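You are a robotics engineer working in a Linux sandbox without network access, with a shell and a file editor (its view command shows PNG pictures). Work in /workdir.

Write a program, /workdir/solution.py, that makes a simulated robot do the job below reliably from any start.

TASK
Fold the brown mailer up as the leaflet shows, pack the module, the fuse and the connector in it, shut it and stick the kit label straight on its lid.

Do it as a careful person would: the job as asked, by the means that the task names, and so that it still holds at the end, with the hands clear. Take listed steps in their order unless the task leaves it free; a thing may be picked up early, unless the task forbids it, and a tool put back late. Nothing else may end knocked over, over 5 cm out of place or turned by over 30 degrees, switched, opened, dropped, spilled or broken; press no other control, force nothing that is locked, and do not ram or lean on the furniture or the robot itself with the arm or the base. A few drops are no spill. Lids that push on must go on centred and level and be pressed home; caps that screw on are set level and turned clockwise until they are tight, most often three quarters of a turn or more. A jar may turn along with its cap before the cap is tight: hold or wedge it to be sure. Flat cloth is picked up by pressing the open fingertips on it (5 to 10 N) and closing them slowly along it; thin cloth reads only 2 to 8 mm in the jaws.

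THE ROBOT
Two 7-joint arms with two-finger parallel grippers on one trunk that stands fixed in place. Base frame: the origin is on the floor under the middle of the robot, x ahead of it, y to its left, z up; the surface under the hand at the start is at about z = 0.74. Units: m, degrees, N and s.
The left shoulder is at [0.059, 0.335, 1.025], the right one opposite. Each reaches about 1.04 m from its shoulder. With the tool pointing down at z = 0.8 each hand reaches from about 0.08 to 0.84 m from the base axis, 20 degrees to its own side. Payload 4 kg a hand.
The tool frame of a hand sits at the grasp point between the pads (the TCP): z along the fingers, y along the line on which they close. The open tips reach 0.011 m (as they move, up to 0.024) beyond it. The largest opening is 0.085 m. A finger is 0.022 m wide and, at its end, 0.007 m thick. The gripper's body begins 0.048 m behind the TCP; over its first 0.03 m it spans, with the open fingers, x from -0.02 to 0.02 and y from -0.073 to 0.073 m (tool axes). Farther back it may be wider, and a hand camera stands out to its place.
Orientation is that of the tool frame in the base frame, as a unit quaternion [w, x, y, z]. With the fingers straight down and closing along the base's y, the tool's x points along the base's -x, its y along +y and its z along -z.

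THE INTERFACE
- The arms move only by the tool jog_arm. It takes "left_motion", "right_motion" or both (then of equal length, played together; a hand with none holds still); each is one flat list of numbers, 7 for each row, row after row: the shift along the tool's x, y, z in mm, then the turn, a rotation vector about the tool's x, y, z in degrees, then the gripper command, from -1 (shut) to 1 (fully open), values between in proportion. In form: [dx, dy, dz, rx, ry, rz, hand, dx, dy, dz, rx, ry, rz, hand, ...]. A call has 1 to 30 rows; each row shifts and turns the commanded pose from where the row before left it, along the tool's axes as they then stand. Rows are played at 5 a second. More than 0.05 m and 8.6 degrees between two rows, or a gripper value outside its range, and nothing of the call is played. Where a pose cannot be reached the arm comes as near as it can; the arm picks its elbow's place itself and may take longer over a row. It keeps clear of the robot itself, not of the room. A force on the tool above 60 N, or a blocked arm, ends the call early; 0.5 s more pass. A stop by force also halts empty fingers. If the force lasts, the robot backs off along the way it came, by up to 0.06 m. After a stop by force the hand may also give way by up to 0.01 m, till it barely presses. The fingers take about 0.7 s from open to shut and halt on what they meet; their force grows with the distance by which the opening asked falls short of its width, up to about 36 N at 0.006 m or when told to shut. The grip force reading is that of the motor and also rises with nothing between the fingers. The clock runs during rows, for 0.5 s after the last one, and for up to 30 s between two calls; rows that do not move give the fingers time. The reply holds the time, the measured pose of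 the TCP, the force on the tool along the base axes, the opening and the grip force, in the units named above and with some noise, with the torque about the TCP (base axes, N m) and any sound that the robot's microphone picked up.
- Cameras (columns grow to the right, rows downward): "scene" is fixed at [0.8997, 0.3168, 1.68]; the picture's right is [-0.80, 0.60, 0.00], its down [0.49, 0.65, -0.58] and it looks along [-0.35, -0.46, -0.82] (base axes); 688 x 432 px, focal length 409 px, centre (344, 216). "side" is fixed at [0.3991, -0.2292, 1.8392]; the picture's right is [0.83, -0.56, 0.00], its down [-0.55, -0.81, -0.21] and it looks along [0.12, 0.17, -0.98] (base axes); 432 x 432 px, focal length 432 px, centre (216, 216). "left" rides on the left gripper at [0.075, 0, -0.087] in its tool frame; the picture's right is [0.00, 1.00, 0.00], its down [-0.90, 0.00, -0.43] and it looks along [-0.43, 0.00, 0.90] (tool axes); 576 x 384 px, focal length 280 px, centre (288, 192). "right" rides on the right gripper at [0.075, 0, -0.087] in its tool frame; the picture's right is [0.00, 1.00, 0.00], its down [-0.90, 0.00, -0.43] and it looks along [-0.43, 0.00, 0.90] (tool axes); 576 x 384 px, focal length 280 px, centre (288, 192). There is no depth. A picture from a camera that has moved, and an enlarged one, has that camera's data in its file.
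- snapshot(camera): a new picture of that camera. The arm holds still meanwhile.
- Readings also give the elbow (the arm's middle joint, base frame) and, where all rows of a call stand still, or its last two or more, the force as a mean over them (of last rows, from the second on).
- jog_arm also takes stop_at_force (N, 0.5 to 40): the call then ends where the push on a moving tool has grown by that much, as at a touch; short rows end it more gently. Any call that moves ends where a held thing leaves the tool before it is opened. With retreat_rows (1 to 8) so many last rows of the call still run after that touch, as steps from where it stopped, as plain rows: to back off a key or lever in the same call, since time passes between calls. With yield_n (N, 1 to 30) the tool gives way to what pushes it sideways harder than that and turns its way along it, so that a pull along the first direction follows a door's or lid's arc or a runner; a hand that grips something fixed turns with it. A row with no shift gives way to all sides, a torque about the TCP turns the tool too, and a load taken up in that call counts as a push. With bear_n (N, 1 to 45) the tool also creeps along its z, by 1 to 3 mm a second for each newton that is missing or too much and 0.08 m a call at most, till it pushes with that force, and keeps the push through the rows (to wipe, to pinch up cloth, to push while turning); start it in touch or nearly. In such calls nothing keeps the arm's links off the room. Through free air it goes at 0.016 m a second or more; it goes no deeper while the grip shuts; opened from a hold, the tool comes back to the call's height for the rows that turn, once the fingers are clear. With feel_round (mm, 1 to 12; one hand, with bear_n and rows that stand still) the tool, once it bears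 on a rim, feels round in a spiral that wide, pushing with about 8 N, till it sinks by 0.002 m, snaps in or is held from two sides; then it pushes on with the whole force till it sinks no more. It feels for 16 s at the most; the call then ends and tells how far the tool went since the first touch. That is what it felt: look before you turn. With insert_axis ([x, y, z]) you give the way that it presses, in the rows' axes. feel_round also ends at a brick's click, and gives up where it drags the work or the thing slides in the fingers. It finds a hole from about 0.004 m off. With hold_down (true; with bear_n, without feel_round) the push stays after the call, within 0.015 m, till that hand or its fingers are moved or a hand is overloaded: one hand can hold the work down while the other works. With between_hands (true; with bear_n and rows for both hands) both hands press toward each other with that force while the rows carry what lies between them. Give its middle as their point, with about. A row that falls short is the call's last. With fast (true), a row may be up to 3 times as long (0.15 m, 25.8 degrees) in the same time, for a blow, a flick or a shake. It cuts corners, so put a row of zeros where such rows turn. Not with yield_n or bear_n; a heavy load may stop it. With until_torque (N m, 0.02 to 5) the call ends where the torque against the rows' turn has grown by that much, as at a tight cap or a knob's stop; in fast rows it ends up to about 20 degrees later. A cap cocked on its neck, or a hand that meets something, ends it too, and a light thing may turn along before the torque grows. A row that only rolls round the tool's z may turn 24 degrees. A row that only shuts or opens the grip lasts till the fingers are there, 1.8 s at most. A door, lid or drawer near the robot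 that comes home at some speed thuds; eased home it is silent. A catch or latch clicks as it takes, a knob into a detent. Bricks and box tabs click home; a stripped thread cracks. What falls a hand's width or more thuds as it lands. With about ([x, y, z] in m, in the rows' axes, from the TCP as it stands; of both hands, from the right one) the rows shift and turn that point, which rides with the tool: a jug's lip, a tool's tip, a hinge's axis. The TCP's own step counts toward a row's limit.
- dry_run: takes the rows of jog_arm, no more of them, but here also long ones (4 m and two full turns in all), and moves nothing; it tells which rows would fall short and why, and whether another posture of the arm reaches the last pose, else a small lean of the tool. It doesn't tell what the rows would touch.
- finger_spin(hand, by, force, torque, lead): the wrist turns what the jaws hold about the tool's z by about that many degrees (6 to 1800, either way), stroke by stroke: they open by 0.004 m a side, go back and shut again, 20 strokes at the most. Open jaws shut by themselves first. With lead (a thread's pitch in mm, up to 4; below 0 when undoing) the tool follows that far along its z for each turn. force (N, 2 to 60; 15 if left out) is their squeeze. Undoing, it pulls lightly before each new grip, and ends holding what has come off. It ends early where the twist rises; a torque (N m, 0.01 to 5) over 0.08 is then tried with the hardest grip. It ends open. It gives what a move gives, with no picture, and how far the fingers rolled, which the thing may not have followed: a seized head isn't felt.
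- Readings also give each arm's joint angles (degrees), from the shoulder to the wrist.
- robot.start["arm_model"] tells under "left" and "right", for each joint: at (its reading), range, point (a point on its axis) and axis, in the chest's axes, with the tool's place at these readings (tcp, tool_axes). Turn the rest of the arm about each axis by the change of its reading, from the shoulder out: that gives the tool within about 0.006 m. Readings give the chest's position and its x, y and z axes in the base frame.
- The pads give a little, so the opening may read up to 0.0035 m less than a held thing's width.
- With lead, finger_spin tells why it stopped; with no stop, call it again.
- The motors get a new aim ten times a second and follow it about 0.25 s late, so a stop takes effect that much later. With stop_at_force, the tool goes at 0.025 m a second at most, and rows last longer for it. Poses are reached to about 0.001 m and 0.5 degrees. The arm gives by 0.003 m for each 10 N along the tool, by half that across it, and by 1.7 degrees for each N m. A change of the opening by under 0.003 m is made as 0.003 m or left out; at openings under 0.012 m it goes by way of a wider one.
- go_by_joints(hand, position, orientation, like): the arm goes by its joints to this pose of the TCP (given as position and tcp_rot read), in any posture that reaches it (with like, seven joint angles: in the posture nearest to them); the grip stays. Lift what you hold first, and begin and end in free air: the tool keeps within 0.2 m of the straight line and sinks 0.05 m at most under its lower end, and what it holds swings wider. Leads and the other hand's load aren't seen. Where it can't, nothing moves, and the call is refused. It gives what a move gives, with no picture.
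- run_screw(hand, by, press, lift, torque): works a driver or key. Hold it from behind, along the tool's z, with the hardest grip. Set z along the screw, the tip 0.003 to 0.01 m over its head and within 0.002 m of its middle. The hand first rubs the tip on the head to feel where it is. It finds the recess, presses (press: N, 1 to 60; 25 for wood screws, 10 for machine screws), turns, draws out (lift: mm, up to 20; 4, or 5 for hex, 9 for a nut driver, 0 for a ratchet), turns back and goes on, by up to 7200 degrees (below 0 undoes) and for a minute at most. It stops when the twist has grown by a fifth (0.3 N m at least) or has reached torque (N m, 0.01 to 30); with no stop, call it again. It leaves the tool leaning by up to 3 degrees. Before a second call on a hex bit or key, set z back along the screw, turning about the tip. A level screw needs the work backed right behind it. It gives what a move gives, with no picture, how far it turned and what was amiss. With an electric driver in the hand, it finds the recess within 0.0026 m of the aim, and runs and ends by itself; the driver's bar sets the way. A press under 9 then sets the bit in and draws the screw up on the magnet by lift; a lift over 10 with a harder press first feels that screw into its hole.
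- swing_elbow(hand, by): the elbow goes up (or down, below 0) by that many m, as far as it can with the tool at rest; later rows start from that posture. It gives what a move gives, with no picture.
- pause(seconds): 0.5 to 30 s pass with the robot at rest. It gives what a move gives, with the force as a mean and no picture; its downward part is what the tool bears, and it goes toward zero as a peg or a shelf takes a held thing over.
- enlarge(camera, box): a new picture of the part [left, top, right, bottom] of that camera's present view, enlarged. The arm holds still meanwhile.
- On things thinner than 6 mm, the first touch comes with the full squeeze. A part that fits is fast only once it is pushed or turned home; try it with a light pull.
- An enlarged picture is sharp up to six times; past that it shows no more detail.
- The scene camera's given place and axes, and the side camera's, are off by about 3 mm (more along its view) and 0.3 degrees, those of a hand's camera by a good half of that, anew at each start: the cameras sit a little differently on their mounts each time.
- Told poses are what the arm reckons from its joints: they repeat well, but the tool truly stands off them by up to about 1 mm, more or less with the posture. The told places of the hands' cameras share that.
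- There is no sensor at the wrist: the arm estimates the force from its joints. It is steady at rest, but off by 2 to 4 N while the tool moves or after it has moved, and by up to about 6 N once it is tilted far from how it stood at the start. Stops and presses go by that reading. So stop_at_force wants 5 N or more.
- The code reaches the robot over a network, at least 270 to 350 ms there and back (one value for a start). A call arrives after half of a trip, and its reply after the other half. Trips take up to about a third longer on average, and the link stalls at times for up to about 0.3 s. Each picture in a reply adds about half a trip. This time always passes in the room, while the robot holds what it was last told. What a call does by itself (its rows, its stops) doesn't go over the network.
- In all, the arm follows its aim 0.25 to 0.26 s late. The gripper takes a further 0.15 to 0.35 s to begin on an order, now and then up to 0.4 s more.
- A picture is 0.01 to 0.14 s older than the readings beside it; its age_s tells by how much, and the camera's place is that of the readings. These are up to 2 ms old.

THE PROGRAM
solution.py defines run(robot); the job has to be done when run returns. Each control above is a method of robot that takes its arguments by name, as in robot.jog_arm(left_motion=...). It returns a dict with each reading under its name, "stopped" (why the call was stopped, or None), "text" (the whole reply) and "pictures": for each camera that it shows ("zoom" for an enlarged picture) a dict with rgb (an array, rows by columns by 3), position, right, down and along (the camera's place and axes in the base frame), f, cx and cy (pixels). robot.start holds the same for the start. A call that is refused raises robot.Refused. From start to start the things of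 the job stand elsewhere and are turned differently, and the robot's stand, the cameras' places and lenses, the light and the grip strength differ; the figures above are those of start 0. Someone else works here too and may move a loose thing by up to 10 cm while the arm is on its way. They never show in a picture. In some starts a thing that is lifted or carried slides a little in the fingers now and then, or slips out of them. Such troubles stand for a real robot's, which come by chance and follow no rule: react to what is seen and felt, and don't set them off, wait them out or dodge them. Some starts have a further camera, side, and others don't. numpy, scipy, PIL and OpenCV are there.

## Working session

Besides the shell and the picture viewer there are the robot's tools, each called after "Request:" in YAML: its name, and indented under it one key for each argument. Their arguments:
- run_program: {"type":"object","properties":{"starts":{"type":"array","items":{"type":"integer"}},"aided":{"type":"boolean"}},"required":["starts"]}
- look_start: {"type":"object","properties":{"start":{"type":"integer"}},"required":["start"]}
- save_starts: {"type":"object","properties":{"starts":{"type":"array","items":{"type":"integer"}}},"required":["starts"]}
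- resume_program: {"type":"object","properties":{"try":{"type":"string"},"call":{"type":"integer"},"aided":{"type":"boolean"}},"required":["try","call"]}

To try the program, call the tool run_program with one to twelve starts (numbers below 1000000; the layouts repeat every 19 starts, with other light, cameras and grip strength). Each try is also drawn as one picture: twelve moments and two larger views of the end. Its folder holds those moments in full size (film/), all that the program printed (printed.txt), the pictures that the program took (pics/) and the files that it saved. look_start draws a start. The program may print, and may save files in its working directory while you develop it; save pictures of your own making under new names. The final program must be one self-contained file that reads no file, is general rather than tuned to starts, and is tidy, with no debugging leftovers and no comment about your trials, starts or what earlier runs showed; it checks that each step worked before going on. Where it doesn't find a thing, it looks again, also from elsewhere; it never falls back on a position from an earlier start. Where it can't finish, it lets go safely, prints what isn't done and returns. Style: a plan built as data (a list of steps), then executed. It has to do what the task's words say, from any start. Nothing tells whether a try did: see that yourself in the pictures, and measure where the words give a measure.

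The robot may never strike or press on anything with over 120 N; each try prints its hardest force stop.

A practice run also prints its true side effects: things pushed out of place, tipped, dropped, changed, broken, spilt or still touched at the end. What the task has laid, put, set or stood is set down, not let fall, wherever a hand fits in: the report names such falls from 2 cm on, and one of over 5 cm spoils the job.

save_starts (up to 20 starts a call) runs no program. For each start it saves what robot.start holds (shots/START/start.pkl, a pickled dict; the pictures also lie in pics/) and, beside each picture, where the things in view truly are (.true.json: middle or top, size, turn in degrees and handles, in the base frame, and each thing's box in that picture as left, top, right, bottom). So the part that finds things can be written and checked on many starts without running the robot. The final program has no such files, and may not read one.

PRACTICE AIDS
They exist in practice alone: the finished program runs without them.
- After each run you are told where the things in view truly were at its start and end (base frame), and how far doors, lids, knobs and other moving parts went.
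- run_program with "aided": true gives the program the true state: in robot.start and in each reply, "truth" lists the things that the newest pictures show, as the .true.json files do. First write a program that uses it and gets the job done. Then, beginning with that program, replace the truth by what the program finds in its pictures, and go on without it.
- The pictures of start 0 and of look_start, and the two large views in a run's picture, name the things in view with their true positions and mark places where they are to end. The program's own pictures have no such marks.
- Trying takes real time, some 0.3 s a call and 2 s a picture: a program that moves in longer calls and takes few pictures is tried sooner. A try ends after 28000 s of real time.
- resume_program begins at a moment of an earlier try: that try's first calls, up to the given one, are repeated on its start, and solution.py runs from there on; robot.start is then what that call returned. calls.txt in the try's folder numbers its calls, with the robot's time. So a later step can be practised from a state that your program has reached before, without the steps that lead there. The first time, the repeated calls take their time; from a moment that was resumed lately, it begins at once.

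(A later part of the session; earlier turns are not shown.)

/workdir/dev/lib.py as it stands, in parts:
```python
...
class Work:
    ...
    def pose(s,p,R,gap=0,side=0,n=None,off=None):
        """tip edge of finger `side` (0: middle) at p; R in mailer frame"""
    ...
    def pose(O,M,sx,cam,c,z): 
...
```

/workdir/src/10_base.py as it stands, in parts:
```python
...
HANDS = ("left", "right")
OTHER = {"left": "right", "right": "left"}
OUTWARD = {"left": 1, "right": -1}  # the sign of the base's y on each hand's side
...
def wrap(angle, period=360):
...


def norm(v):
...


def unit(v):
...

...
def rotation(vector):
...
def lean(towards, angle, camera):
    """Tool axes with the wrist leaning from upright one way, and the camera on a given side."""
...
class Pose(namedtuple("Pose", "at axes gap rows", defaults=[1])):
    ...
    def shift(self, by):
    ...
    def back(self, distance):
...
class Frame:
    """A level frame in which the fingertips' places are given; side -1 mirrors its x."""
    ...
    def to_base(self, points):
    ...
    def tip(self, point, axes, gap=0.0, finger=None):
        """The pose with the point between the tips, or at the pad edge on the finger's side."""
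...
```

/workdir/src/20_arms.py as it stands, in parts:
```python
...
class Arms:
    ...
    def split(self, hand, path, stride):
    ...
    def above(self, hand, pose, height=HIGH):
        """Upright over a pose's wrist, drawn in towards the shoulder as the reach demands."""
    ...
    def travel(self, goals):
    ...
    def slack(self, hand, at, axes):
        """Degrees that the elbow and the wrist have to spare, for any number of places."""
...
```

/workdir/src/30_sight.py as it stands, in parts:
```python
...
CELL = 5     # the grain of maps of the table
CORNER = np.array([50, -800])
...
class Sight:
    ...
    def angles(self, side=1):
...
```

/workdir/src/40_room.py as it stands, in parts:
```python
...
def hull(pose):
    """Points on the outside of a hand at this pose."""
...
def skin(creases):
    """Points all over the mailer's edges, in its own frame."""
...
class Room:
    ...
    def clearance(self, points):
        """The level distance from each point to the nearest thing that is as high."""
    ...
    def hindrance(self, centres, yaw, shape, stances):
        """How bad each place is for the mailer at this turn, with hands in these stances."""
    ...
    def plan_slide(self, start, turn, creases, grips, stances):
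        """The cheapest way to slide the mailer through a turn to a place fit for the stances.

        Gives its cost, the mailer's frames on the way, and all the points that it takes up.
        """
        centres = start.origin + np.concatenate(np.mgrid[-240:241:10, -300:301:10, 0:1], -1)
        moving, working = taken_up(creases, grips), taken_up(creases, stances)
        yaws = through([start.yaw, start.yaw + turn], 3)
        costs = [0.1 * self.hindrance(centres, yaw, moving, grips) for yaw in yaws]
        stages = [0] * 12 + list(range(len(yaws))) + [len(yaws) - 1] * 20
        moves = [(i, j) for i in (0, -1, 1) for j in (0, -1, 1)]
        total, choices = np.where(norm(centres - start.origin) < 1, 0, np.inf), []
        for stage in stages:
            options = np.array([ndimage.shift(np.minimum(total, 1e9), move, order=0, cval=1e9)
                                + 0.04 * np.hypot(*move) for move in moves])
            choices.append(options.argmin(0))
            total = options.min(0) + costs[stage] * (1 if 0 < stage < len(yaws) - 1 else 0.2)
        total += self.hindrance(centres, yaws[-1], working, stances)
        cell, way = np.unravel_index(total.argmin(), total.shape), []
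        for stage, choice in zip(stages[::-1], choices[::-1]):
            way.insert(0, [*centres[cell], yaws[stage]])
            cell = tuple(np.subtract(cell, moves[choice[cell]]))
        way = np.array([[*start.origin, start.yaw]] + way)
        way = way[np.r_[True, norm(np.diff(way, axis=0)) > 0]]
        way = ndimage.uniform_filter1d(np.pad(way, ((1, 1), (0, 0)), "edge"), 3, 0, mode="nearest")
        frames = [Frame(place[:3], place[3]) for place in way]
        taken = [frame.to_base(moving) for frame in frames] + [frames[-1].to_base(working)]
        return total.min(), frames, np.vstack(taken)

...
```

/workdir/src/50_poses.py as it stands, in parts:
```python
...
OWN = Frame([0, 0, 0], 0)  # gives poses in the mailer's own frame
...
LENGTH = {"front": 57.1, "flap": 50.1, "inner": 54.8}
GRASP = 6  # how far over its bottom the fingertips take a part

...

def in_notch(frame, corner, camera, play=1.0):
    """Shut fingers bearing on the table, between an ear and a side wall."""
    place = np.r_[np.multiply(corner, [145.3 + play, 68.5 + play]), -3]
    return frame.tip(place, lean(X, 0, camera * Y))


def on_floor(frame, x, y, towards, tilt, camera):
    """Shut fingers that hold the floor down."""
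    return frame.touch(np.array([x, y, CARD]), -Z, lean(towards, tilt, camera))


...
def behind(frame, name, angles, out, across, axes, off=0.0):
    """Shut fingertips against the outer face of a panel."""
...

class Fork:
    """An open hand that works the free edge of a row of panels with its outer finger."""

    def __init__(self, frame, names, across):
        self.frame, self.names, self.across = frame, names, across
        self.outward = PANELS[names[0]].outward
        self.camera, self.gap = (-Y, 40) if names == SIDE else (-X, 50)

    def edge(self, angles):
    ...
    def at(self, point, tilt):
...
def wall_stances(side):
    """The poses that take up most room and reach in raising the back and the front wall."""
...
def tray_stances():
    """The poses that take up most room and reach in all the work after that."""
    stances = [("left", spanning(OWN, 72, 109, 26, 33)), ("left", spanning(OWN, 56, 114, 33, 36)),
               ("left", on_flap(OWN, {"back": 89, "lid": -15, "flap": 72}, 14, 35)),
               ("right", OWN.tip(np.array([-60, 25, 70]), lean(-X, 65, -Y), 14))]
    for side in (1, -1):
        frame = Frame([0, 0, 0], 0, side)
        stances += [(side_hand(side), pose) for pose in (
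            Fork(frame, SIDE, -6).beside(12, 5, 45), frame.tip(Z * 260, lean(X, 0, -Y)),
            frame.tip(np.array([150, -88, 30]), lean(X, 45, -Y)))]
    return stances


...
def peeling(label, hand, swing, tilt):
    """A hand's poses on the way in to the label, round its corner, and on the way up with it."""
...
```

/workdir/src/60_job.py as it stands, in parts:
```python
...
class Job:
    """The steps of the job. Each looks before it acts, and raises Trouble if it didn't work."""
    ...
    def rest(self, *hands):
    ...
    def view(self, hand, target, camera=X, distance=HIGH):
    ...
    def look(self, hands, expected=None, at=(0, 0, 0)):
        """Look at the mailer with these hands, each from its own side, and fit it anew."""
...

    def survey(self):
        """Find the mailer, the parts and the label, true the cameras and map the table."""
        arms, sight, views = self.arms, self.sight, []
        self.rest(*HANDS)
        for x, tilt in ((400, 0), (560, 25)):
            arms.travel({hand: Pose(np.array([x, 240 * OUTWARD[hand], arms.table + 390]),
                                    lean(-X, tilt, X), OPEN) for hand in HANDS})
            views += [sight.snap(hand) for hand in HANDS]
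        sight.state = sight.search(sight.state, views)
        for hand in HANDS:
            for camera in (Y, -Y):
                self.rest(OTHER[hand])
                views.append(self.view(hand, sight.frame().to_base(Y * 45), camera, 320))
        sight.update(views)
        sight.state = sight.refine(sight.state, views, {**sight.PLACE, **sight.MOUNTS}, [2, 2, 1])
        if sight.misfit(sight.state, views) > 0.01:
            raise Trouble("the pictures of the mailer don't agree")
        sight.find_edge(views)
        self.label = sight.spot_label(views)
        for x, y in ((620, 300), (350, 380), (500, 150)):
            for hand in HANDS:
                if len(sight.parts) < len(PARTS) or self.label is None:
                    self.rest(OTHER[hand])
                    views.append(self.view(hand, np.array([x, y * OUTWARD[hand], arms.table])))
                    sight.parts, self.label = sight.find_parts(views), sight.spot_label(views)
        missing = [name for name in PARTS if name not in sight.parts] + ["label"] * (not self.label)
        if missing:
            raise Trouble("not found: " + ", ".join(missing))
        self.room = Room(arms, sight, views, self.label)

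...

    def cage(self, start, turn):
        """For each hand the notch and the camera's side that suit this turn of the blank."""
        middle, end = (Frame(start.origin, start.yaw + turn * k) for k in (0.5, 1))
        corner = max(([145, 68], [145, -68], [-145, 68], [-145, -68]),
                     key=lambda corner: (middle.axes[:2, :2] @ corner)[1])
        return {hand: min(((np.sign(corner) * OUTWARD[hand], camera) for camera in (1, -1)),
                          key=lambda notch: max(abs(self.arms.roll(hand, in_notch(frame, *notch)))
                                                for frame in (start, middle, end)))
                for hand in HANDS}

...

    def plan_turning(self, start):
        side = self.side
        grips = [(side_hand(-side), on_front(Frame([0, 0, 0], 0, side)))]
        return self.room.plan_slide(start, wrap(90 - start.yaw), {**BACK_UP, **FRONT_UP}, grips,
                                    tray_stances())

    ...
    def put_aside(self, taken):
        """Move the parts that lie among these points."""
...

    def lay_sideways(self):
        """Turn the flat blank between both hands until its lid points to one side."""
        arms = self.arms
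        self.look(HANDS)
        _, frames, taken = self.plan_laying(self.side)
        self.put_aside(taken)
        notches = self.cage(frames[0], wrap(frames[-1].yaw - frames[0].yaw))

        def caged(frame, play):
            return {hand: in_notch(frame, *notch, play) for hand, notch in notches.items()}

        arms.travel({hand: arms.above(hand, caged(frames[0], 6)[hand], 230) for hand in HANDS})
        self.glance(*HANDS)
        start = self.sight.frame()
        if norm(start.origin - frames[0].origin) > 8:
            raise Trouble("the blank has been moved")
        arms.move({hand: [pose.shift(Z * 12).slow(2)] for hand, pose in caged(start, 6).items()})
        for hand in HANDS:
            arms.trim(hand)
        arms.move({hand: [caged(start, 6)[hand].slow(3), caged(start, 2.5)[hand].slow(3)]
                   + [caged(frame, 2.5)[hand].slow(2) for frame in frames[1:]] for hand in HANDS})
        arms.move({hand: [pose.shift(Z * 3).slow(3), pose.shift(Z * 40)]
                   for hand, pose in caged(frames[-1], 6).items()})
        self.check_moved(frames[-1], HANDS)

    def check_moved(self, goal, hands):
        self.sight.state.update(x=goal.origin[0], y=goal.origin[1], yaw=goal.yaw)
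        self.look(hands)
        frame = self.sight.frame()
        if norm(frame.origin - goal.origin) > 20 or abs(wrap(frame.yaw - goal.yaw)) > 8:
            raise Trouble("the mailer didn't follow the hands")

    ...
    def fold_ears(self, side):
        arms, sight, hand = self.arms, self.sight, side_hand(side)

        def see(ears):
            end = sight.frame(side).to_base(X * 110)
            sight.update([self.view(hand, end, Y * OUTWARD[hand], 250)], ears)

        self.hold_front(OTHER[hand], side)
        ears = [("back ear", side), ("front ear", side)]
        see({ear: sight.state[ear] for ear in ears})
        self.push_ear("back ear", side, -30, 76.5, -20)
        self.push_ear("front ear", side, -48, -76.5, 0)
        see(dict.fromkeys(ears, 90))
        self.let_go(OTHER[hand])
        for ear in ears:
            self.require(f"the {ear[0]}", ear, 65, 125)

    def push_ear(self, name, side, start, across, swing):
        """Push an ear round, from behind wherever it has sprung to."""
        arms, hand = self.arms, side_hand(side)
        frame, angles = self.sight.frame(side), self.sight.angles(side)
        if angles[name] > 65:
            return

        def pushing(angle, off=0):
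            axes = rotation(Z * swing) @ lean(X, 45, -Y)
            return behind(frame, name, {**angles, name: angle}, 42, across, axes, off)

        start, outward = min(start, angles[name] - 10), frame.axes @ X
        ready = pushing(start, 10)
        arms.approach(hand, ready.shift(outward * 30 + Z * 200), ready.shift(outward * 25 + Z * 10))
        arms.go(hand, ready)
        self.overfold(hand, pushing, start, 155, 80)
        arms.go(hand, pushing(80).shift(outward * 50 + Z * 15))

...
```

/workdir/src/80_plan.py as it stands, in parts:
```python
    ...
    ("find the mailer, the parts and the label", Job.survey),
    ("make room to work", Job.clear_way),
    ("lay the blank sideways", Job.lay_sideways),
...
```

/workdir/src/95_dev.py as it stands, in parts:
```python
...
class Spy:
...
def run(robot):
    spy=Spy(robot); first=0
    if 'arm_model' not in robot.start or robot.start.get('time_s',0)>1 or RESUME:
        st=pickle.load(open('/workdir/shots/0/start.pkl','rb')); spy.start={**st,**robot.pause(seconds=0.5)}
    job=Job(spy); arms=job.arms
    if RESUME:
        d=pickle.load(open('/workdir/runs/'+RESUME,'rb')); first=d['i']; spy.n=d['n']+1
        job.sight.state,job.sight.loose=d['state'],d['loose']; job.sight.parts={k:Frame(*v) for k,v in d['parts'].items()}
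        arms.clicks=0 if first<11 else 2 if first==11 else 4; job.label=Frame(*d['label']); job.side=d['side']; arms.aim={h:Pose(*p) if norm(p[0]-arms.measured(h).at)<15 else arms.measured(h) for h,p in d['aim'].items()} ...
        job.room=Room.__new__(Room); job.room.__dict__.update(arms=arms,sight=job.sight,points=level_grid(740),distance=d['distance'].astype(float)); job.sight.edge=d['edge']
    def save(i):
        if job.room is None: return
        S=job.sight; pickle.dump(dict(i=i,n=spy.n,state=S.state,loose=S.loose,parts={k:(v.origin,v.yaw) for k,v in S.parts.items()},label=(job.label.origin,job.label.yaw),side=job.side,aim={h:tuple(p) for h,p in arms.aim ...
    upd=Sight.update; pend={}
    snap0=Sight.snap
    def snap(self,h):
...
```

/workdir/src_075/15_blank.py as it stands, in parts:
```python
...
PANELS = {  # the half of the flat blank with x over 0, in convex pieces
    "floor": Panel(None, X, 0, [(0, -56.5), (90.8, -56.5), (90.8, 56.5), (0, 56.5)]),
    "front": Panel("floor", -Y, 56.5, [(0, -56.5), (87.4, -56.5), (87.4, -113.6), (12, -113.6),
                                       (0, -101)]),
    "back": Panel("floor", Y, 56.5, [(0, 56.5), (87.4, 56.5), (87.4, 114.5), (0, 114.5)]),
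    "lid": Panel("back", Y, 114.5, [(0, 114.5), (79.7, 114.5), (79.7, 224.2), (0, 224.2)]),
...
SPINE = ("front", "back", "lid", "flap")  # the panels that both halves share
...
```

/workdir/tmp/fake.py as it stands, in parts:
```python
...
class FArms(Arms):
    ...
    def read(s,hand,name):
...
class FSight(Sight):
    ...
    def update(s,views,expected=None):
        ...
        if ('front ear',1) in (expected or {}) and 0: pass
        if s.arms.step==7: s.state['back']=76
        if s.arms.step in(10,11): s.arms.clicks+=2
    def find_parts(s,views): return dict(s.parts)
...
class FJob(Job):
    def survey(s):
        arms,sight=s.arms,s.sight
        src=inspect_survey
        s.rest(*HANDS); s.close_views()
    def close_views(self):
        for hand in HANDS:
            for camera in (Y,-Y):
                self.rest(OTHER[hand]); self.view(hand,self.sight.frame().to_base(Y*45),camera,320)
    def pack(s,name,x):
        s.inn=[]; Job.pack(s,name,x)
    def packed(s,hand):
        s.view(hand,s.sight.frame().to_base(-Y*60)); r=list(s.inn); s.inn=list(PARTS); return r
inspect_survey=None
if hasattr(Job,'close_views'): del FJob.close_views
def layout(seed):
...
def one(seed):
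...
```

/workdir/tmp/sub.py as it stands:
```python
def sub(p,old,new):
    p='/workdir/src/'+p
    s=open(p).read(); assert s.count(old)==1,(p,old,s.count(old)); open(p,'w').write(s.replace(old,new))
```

```bash
cd /workdir; python3 - <<'E'
exec(open('tmp/sub.py').read())
sub('50_poses.py','''def in_notch(frame, corner, camera, play=1.0):
    """Shut fingers bearing on the table, between an ear and a side wall."""
    place = np.r_[np.multiply(corner, [145.3 + play, 68.5 + play]), -3]
    return frame.tip(place, lean(X, 0, camera * Y))
''','''def in_notch(frame, notch, corner, camera, play=1.0):
    """Shut fingers bearing on the table, in a notch of the flat blank."""
    place, outward = np.array(NOTCHES[notch])
    return frame.tip(np.r_[(place + outward * play) * corner, -3], lean(X, 0, camera * Y))
''')
sub('50_poses.py','''GRASP = 6 ''','''NOTCHES = {"ear": [(145.3, 68.5), (1, 1)], "wing": [(113, 121.4), (2.1, 1)]}  # place, way out
GRASP = 6 ''')
sub('50_poses.py','''            frame.tip(np.array([150, -88, 30]), lean(X, 45, -Y)))]''','''            frame.tip(np.array([155, -98, 38]), lean(X, 45, -Y)),
            frame.tip(np.array([160, 90, 38]), rotation(-Z * 20) @ lean(X, 45, -Y)))]''')
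s=open('src/60_job.py').read()
a=s.index('    def cage(self'); b=s.index('    def plan_turning')
s=s[:a]+'''    def cage(self, start, turn, notch="ear"):
        """For each hand the corner and the camera's side that suit this turn of the blank."""
        middle, end = (Frame(start.origin, start.yaw + turn * k) for k in (0.5, 1))
        corners = np.array(list(product((1, -1), (1, -1) if notch == "ear" else (1,))))
        sideways = (corners * NOTCHES[notch][0]) @ middle.axes[1, :2]

        def roll(hand, hold):
            return max(abs(self.arms.roll(hand, in_notch(frame, *hold)))
                       for frame in (start, middle, end))

        return {hand: min(((notch, corners[np.argmax(OUTWARD[hand] * sideways)], camera)
                           for camera in (1, -1)), key=partial(roll, hand)) for hand in HANDS}

    def in_reach(self, holds):
        return all(self.arms.slack(hand, *in_notch(self.sight.frame(), *hold, 6)[:2]) > 4
                   for hand, hold in holds.items())

    def plan_laying(self, side):
        start = self.sight.frame()
        turn = wrap(90 + 90 * side - start.yaw)
        holds = self.cage(start, turn)
        cost, frames, taken = self.room.plan_slide(start, turn, {}, caging(holds),
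                                                   wall_stances(side))
        cost += abs(turn) / 60 + max(0, abs(turn) - 135) + 30 * (not self.in_reach(holds))
        return cost, frames, taken

'''+s[b:]
a=s.index('    def lay_sideways(self'); b=s.index('    def check_moved')
s=s[:a]+'''    def draw_near(self):
        """If the blank lies too far off to be turned, draw it nearer by its wings."""
        start = self.sight.frame()
        turning, pulling = self.cage(start, wrap(-start.yaw, 180)), self.cage(start, 0, "wing")
        if not self.in_reach(turning) and self.in_reach(pulling):
            _, frames, taken = self.room.plan_slide(start, 0, {}, caging(pulling), caging(turning))
            self.put_aside(taken)
            self.slide(pulling, frames)

    def lay_sideways(self):
        """Turn the flat blank between both hands until its lid points to one side."""
        self.look(HANDS)
        _, frames, taken = self.plan_laying(self.side)
        self.put_aside(taken)
        self.slide(self.cage(frames[0], wrap(frames[-1].yaw - frames[0].yaw)), frames)

    def slide(self, holds, frames):
        """Lead the flat blank through these frames, with each hand in one of its notches."""
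        arms = self.arms

        def caged(frame, play):
            return {hand: in_notch(frame, *hold, play) for hand, hold in holds.items()}

'''+s[s.index('        arms.travel({hand: arms.above(hand, caged(frames[0], 6)'):]
open('src/60_job.py','w').write(s)
sub('50_poses.py','''def on_floor(''','''def caging(holds):
    return [(hand, in_notch(OWN, *hold)) for hand, hold in holds.items()]


def on_floor(''')
sub('60_job.py','''        for hand in HANDS:
            for camera in (Y, -Y):
                self.rest(OTHER[hand])
                views.append(self.view(hand, sight.frame().to_base(Y * 45), camera, 320))
        sight.update(views)
''','''        views += self.close_views()
        sight.update(views)
''')
sub('60_job.py','''    def survey(self):''','''    def close_views(self):
        """See the blank with each camera turned both ways, which shows how the cameras sit."""
        middle = self.sight.frame().to_base(Y * 45)
        for hand in HANDS:
            self.rest(OTHER[hand])
            away = (middle - self.arms.shoulder[hand]) * [1, 1, 0]
            target = middle - unit(away) * max(0, norm(away) - 620)
            yield from (self.view(hand, target, camera, 320) for camera in (Y, -Y))

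    def survey(self):''')
sub('80_plan.py','''    ("make room to work"''','''    ("bring the blank within reach", Job.draw_near),
    ("make room to work"''')
E
sed -i 's/s.rest(\*HANDS); s.close_views()/s.rest(*HANDS); list(s.close_views())/; s/s.arms.step==7/s.arms.step==8/; s/in(10,11)/in(11,12)/' tmp/fake.py
sed -i 's/arms.clicks=0 if first<11 else 2 if first==11 else 4/arms.clicks=0 if first<12 else 2 if first==12 else 4/' src/95_dev.py
cat > tmp/f1.py <<'E'
exec(open('/workdir/tmp/fake.py').read().split("if __name__=='__main__':\n    a,b")[0])
with Pool(2) as p:
  for info,M in p.map(one,list(map(int,sys.argv[1:])),1):
    print(info['seed'],info['start'],info.get('flat'),info.get('tray'),info.get('trouble',''),*['%d %s %d %s;'%(k[0],k[1],v,t) for k,(v,t) in sorted(M.items()) if v<{'slack':0,'room':5,'arms':125,'trunk':100}[k[1]]])
E
python3 tmp/f1.py 29 53 65 66 71 52 72 41 84 77 3 2 12 16
```

```text
29 (655, -127, 91) (575, -7, 1) (475, -37) 
53 (623, 71, 113) (473, 151, 1) (453, 71) 
65 (686, -131, 92) (586, 9, 1) (496, -1)  3 slack -12 r:slide<lay_sideways; 20 arms 56 approach<take_label<lay_label;
66 (707, -49, 86) (567, -19, -1) (487, 1)  3 room -20 r:slide<lay_sideways; 20 slack -3 r:lay_label;
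71 (738, -64, 93) (598, -34, 1) (498, -4)  3 slack -1 r:slide<lay_sideways; 20 slack -13 r:lay_label;
52 (546, -180, -82) (586, 10, 1) (496, 0) 
72 (708, -189, 70) (568, -19, -1) (498, 1)  20 slack -13 r:lay_label;
41 (501, 4, 74) (401, 24, -1) (391, 114) 
84 (397, 17, -48) (407, 37, -1) (467, 77) 
77 (308, -24, -85) (418, 6, -1) (418, 96) 
3 (532, -97, -99) (592, 3, 1) (502, 3)  3 slack -12 l:slide<lay_sideways;
2 (501, -209, -83) (551, -59, -1) (461, -29) 
12 (343, 21, -81) (403, -39, -1) (453, 21) 
16 (354, 113, -108) (424, -7, -1) (504, 33)  7 room -15 l:push_ear<fold_ears; 8 room -10 r:push_ear<fold_ears;
```

```bash
cd /workdir; cat > tmp/f2.py <<'E'
exec(open('/workdir/tmp/fake.py').read().split("if __name__=='__main__':\n    a,b")[0])
seed,step,kind,lim=int(sys.argv[1]),int(sys.argv[2]),sys.argv[3],float(sys.argv[4]); n0=FArms.note; c=[0]
def note(s,k,v,tag):
    if s.step==step and k==kind and v<lim and c[0]<8:
        c[0]+=1; h={'l':'left','r':'right'}.get(tag[0] if tag[1]==':' else 'l'); p=s.aim[h]; H=hull(p); i=s.room.clearance(H).argmin()
        print(round(v),tag,p.at.round(),p.axes[:,2].round(2),p.axes[:,0].round(2),'wrist',p.back(308).at.round(),'hull',i,H[i].round(),s.aim[OTHER[h]].at.round())
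    n0(s,k,v,tag)
FArms.note=note; print(one(seed)[0])
E
python3 tmp/f2.py 3 3 slack 0 & python3 tmp/f2.py 16 7 room 0; wait
```

```text
-2 l:slide<lay_sideways [743.  78. 764.] [ 0.  0. -1.] [-0. -1.  0.] wrist [ 743.   78. 1072.] hull 10 [804.  58. 834.] [441. -71. 764.]
-12 l:slide<lay_sideways [743.  78. 801.] [ 0.  0. -1.] [-0. -1.  0.] wrist [ 743.   78. 1109.] hull 10 [804.  58. 871.] [441. -71. 801.]
-12 l:slide<lay_sideways [743.  78. 801.] [ 0.  0. -1.] [-0. -1.  0.] wrist [ 743.   78. 1109.] hull 10 [804.  58. 871.] [441. -71. 801.]
{'seed': 3, 'start': (532, -97, -99), 'edge': 400, 'label': (495, -455, -114), 'parts': [[511, 222], [668, 163], [580, 362]], 'flat': (592, 3, 1), 'tray': (502, 3)}
-15 l:push_ear<fold_ears [607. 146. 776.] [ 0.  -0.7 -0.7] [1. 0. 0.] wrist [607. 364. 994.] hull 15 [707. 192. 853.] [561. -22. 780.]
-15 l:push_ear<fold_ears [607. 146. 776.] [ 0.  -0.7 -0.7] [1. 0. 0.] wrist [607. 364. 994.] hull 15 [707. 192. 853.] [561. -22. 780.]
-5 l:overfold<push_ear<fold_ears [601. 153. 776.] [ 0.  -0.7 -0.7] [1. 0. 0.] wrist [601. 371. 994.] hull 15 [701. 200. 853.] [561. -22. 780.]
{'seed': 16, 'start': (354, 113, -108), 'edge': 200, 'label': (280, -230, -108), 'parts': [[383, 502], [307, 359], [511, 329]], 'flat': (424, -7, -1), 'tray': (504, 33)}
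```

```bash
cd /workdir; python3 - <<'E'
exec(open('tmp/sub.py').read())
sub('40_room.py','''self.hindrance(centres, yaws[-1], working, stances)''','''self.hindrance(centres, yaws[-1], working, stances + grips)''')
sub('50_poses.py','''            frame.tip(np.array([155, -98, 38]), lean(X, 45, -Y)),
            frame.tip(np.array([160, 90, 38]), rotation(-Z * 20) @ lean(X, 45, -Y)))]''','''            *(at_ear(frame, {"front": 90, "back": 80, name: angle}, name, 10).shift(frame.axes @ up)
              for name, (angle, _, _) in EARS.items() for up in ([0, 0, 0], [30, 0, 10])))]''')
sub('50_poses.py','''class Fork:''','''def at_ear(frame, angles, name, off=0.0):
    """Shut fingertips against an ear, the hand leaning out over the side wall."""
    _, across, swing = EARS[name]
    return behind(frame, name, angles, 42, across, rotation(Z * swing) @ lean(X, 45, -Y), off)


class Fork:''')
sub('50_poses.py','''GRASP = 6 ''','''# For each ear: an angle behind that to which it springs, where it is pushed, and the hand's swing.
EARS = {"back ear": (-30, 76.5, -20), "front ear": (-46, -76.5, 0)}
GRASP = 6 ''')
sub('60_job.py','''        ears = [("back ear", side), ("front ear", side)]
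        see({ear: sight.state[ear] for ear in ears})
        self.push_ear("back ear", side, -30, 76.5, -20)
        self.push_ear("front ear", side, -48, -76.5, 0)
''','''        ears = [(name, side) for name in EARS]
        see({ear: sight.state[ear] for ear in ears})
        for ear in ears:
            self.push_ear(*ear)
''')
sub('60_job.py','def push_ear(self, name, side, start, across, swing):','def push_ear(self, name, side):')
sub('60_job.py','''            axes = rotation(Z * swing) @ lean(X, 45, -Y)
            return behind(frame, name, {**angles, name: angle}, 42, across, axes, off)

        start, outward = min(start, angles[name] - 10), frame.axes @ X''','''            return at_ear(frame, {**angles, name: angle}, name, off)

        start, outward = min(EARS[name][0], angles[name] - 10), frame.axes @ X''')
E
python3 tmp/f1.py 3 16 65 66 41 84 77 12 34 121
```

```text
3 (532, -97, -99) (582, 13, 1) (502, 3) 
16 (354, 113, -108) (424, -7, -1) (454, 83) 
65 (686, -131, 92) (566, 9, 1) (496, -1)  20 arms 56 approach<take_label<lay_label;
66 (707, -49, 86) (567, -19, -1) (487, 1)  3 room -20 r:slide<lay_sideways; 20 slack -3 r:lay_label;
41 (501, 4, 74) (401, 24, -1) (391, 114) 
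84 (397, 17, -48) (407, 37, -1) (457, 77) 
77 (308, -24, -85) (418, 6, -1) (418, 96) 
12 (343, 21, -81) (403, -39, -1) (443, 21) 
34 (450, 85, 129) (420, 65, -1) (350, 115)  3 room -5 r:slide<lay_sideways; 17 slack -6 r:approach<fold_wing;
121 (389, 12, -111) (409, -18, -1) (399, 72) 
```

```bash
cd /workdir; cat > tmp/f3.py <<'E'
exec(open('/workdir/tmp/fake.py').read().split("if __name__=='__main__':\n    a,b")[0])
ims=[]
for seed,tray in ((64,(384,-52)),(65,(496,-1)),(93,(497,3)),(133,(464,-30))):
    self=layout(seed); arms=self.arms; self.sight.state.update(x=tray[0],y=tray[1],yaw=90,front=90,back=90,lid=90,flap=90,**{})
    for s in (1,-1): self.sight.state.update({(n,s):90 for n in PANELS if n not in SPINE and n!='floor'})
    mailer = KDTree(self.sight.frame().to_base(skin(self.sight.state)))
    print(seed,self.label.origin.round(),round(self.label.yaw))
    d=self.room.distance; im=np.dstack([np.uint8((d<0).sum(0)*18)]*3)
    for hand in HANDS:
        o=[]
        for swing in (0,-15,-30,-45,-60):
            tilt=70; poses = sum(peeling(self.label, hand, swing, tilt), [])
            points = np.vstack([hull(pose)[8:] for pose in poses])
            o.append((swing,round(min(arms.slack(hand, pose.at, pose.axes) for pose in poses)),round(self.room.clearance(points[points[:, 2] > arms.table + 80]).min()),round(mailer.query(points)[0].min() - 30)))
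            if hand=='right' and swing==-45:
                for p in points: c=((p[:2]-CORNER)/CELL).astype(int); im[c[0]%200,c[1]%320]=(255,0,0)
        print(' ',hand,o)
    ims.append(im[::-1,::-1])
Image.fromarray(np.vstack([np.hstack(ims[:2]),np.hstack(ims[2:])])).resize((1280,800),0).save('tmp/a.png')
E
python3 tmp/f3.py
```

```text
64 [ 547. -486.  815.] -50
  left [(0, 25, 236, 51), (-15, 5, 272, 113), (-30, -12, 285, 164), (-45, -12, 250, 200), (-60, -12, 211, 233)]
  right [(0, -38, -15, 430), (-15, -31, -15, 438), (-30, -19, -15, 440), (-45, 5, -15, 433), (-60, 32, -15, 422)]
65 [ 554. -506.  815.] -54
  left [(0, 17, 336, 117), (-15, -12, 308, 189), (-30, -12, 279, 231), (-45, -12, 243, 269), (-60, -12, 211, 301)]
  right [(0, -37, -10, 463), (-15, -30, -7, 487), (-30, -18, -5, 495), (-45, 5, -5, 489), (-60, 33, -15, 479)]
93 [ 646. -501.  815.] -51
  left [(0, -12, 279, 85), (-15, -12, 305, 162), (-30, -12, 270, 229), (-45, -12, 240, 266), (-60, -12, 209, 299)]
  right [(0, -35, -15, 490), (-15, -27, -15, 499), (-30, -18, -15, 504), (-45, -12, -15, 497), (-60, 20, -10, 487)]
133 [ 479. -462.  815.] -64
  left [(0, 50, 250, 55), (-15, 45, 280, 99), (-30, 32, 320, 140), (-45, -12, 310, 178), (-60, -12, 280, 210)]
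  right [(0, -27, -10, 402), (-15, -4, -15, 416), (-30, 17, -15, 418), (-45, 37, -15, 411), (-60, 45, -10, 401)]
```

View /workdir/tmp/a.png

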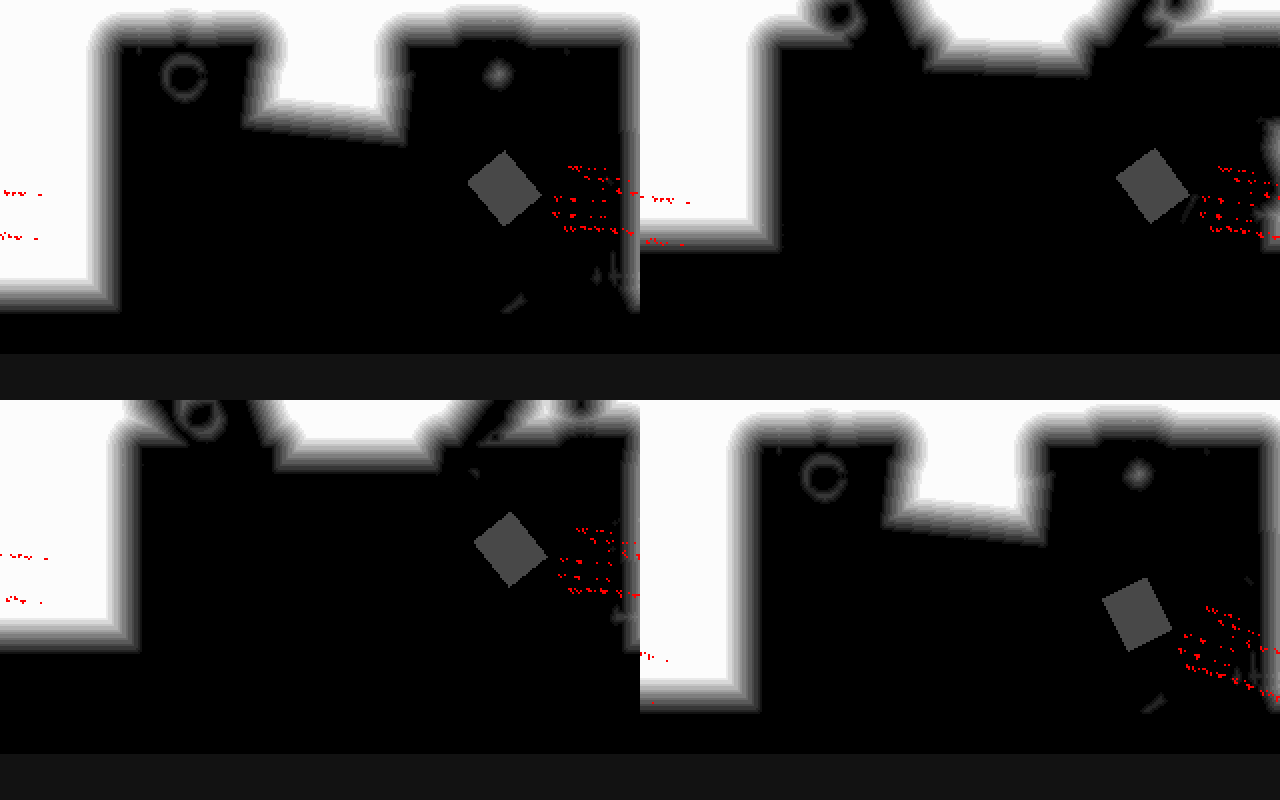

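View /workdir/shots/9/pics/000_scene.png

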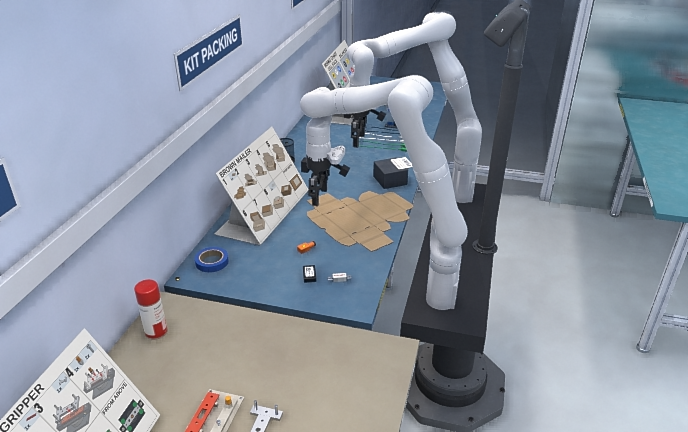

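```bash
cd /workdir && wc -l src/*.py && cat build.sh && cat src/40_room.py
```

```text
  136 src/10_base.py
   64 src/15_blank.py
  198 src/20_arms.py
  290 src/30_sight.py
  127 src/40_room.py
  197 src/50_poses.py
  453 src/60_job.py
  299 src/70_pack.py
   26 src/80_plan.py
   22 src/90_run.py
   95 src/95_dev.py
 1907 total
#!/bin/bash
# usage: build.sh LAST TRIES [RESUME [EXPFILE]]
cd /workdir; cat src/[1-8]*.py src/95_dev.py $4 > solution.py; echo "LAST=$1; TRIES=$2; RESUME='$3'" >> solution.py; python3 -c "
import ast;ast.parse(open('solution.py').read())"; python3 -m pyflakes solution.py 2>/dev/null | grep -v 'imported but\|multiple imports'
# ---------------------------------------------------------------- room on the table

LEVEL = 20   # the step between the heights at which the room is mapped
STAND = 165  # the robot's stand is as high as the table, up to this x


def hull(pose):
    """Points on the outside of a hand at this pose."""
    tip, half = tip_reach(pose.gap), pose.gap / 2
    slices = [(-11, 11, half + 8, tip), (-13, 13, half + 31, tip - 49),
              (-20, 20, 61 + half / 3, -70), (-53, 100, 22, -88), (-46, 78, 47, -145),
              (-50, 50, 50, -230), (-55, 55, 55, -310)]
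    points = [(x, y, z) for low, high, wide, z in slices
              for x in (low, high) for y in (-wide, wide)]
    return pose.at + np.array(points) @ pose.axes.T


def skin(creases):
    """Points all over the mailer's edges, in its own frame."""
    edges = [np.linspace(piece[::2], np.roll(piece[::2], 1, 0), 3) for piece in pieces(creases)]
    points = np.vstack([edge.reshape(-1, 3) for edge in edges])
    return points[np.unique(np.round(points / 15), axis=0, return_index=True)[1]]


def taken_up(creases, stances):
    """Points all over the mailer and the hands in these stances, in the mailer's frame."""
    return np.vstack([skin(creases)] + [hull(pose) for _, pose in stances])


class Room:
    """A map of what stands on the table, apart from the mailer and the parts."""

    def __init__(self, arms, sight, views, label):
        self.arms, self.sight = arms, sight
        self.points = points = level_grid(arms.table)
        free = sum(view.sample(sight.ground(view), points, sight.state) for view in views) > 0.5
        free |= points[..., 0] < sight.edge + 15
        for part in sight.parts.values():
            free |= (abs(part.from_base(points)[..., :2]) < [60, 45]).all(-1)
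        x, y, _ = np.moveaxis(label.from_base(points), -1, 0)
        feeder = (abs(x) < 62) & (y > -37) & (y < 110)
        free |= ndimage.binary_dilation(feeder, iterations=6)
        # A thing is taken to be the taller, the farther in from the bare table it lies.
        height = np.minimum(2.8 * CELL * ndimage.distance_transform_edt(opened(~free, 3)), 280)
        height[feeder] = FEEDER + 4
        height[points[..., 0] < STAND] = 1
        self.distance = np.array([CELL * (ndimage.distance_transform_edt(height <= z)
                                          - ndimage.distance_transform_edt(height > z))
                                  for z in range(0, 280, LEVEL)] + [np.full(height.shape, 999)])

    def clearance(self, points):
        """The level distance from each point to the nearest thing that is as high."""
        cells = np.round((points[..., :2] - CORNER) / CELL).astype(int)
        level = ((points[..., 2] - self.arms.table) // LEVEL).astype(int)
        index = np.ravel_multi_index((level, cells[..., 0], cells[..., 1]), self.distance.shape,
                                     mode="clip")
        return self.distance.take(index)

    def crowds(self, points, place, reach=58):
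        """Whether any low one of the points comes within reach of a part at this place."""
        near = norm(points[..., :2] - place[..., :2]) < reach
        return (near & (points[..., 2] < self.arms.table + 32)).any(-1)

    def hindrance(self, centres, yaw, shape, stances):
        """How bad each place is for the mailer at this turn, with hands in these stances."""
        turn = rotation(Z * yaw)
        points = centres[..., None, :] + shape @ turn.T
        cost = (np.maximum(0, 28 - self.clearance(points).min(-1)) / 4) ** 2
        floor = centres[..., 0] - 91 * abs(cos(yaw)) - 57 * abs(sin(yaw))
        cost += (np.maximum(0, self.sight.edge + 45 - floor) / 10) ** 2
        lying = (shape @ turn.T)[shape[:, 2] < 10, 0].min()
        cost += np.maximum(0, self.sight.edge - centres[..., 0] - lying) / 40
        for hand, pose in stances:
            slack = self.arms.slack(hand, centres + turn @ pose.at, turn @ pose.axes)
            cost += (np.maximum(0, 14 - slack) / 4) ** 2
        low = points[..., shape[:, 2] < 32, :]
        cost += 0.5 * sum(self.crowds(low, part.origin) for part in self.sight.parts.values())
        return cost + (centres[..., 1] / 120) ** 2

    def plan_slide(self, start, turn, creases, grips, stances):
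        """The cheapest way to slide the mailer through a turn to a place fit for the stances.

        Gives its cost, the mailer's frames on the way, and all the points that it takes up.
        """
        centres = start.origin + np.concatenate(np.mgrid[-240:241:10, -300:301:10, 0:1], -1)
        moving, working = taken_up(creases, grips), taken_up(creases, stances)
        yaws = through([start.yaw, start.yaw + turn], 3)
        costs = [0.1 * self.hindrance(centres, yaw, moving, grips) for yaw in yaws]
        stages = [0] * 12 + list(range(len(yaws))) + [len(yaws) - 1] * 20
        moves = [(i, j) for i in (0, -1, 1) for j in (0, -1, 1)]
        total, choices = np.where(norm(centres - start.origin) < 1, 0, np.inf), []
        for stage in stages:
            options = np.array([ndimage.shift(np.minimum(total, 1e9), move, order=0, cval=1e9)
                                + 0.04 * np.hypot(*move) for move in moves])
            choices.append(options.argmin(0))
            total = options.min(0) + costs[stage] * (1 if 0 < stage < len(yaws) - 1 else 0.2)
        total += self.hindrance(centres, yaws[-1], working, stances + grips)
        cell, way = np.unravel_index(total.argmin(), total.shape), []
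        for stage, choice in zip(stages[::-1], choices[::-1]):
            way.insert(0, [*centres[cell], yaws[stage]])
            cell = tuple(np.subtract(cell, moves[choice[cell]]))
        way = np.array([[*start.origin, start.yaw]] + way)
        way = way[np.r_[True, norm(np.diff(way, axis=0)) > 0]]
        way = ndimage.uniform_filter1d(np.pad(way, ((1, 1), (0, 0)), "edge"), 3, 0, mode="nearest")
        frames = [Frame(place[:3], place[3]) for place in way]
        taken = [frame.to_base(moving) for frame in frames] + [frames[-1].to_base(working)]
        return total.min(), frames, np.vstack(taken)

    def parking(self, name, taken, hand):
        """The nearest bare place for a part that is out of the way and within reach."""
        places, parts = self.points[::2, ::2].reshape(-1, 3), self.sight.parts
        low = taken[taken[:, 2] < self.arms.table + 32]
        away, _ = KDTree(low[:, :2]).query(places[:, :2])
        for other in set(parts) - {name}:
            away = np.minimum(away, norm(places - parts[other].origin) - 25)
        space = np.minimum.reduce([away - 75, self.clearance(places + Z) - 55,
                                   self.clearance(places + Z * 120) - 120,
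                                   places[:, 0] - self.sight.edge - 55])
        slack = np.minimum(*(self.arms.slack(hand, places + Z * z, lean(X, 0, X))
                             for z in (30, HIGH)))
        cost = (norm(places - parts[name].origin) + 30 * np.maximum(0, -space)
                + 50 * np.maximum(0, 10 - slack))
        if space[cost.argmin()] < -15:
            raise Trouble(f"there is no room to put the {name} aside")
        return places[cost.argmin()]
```

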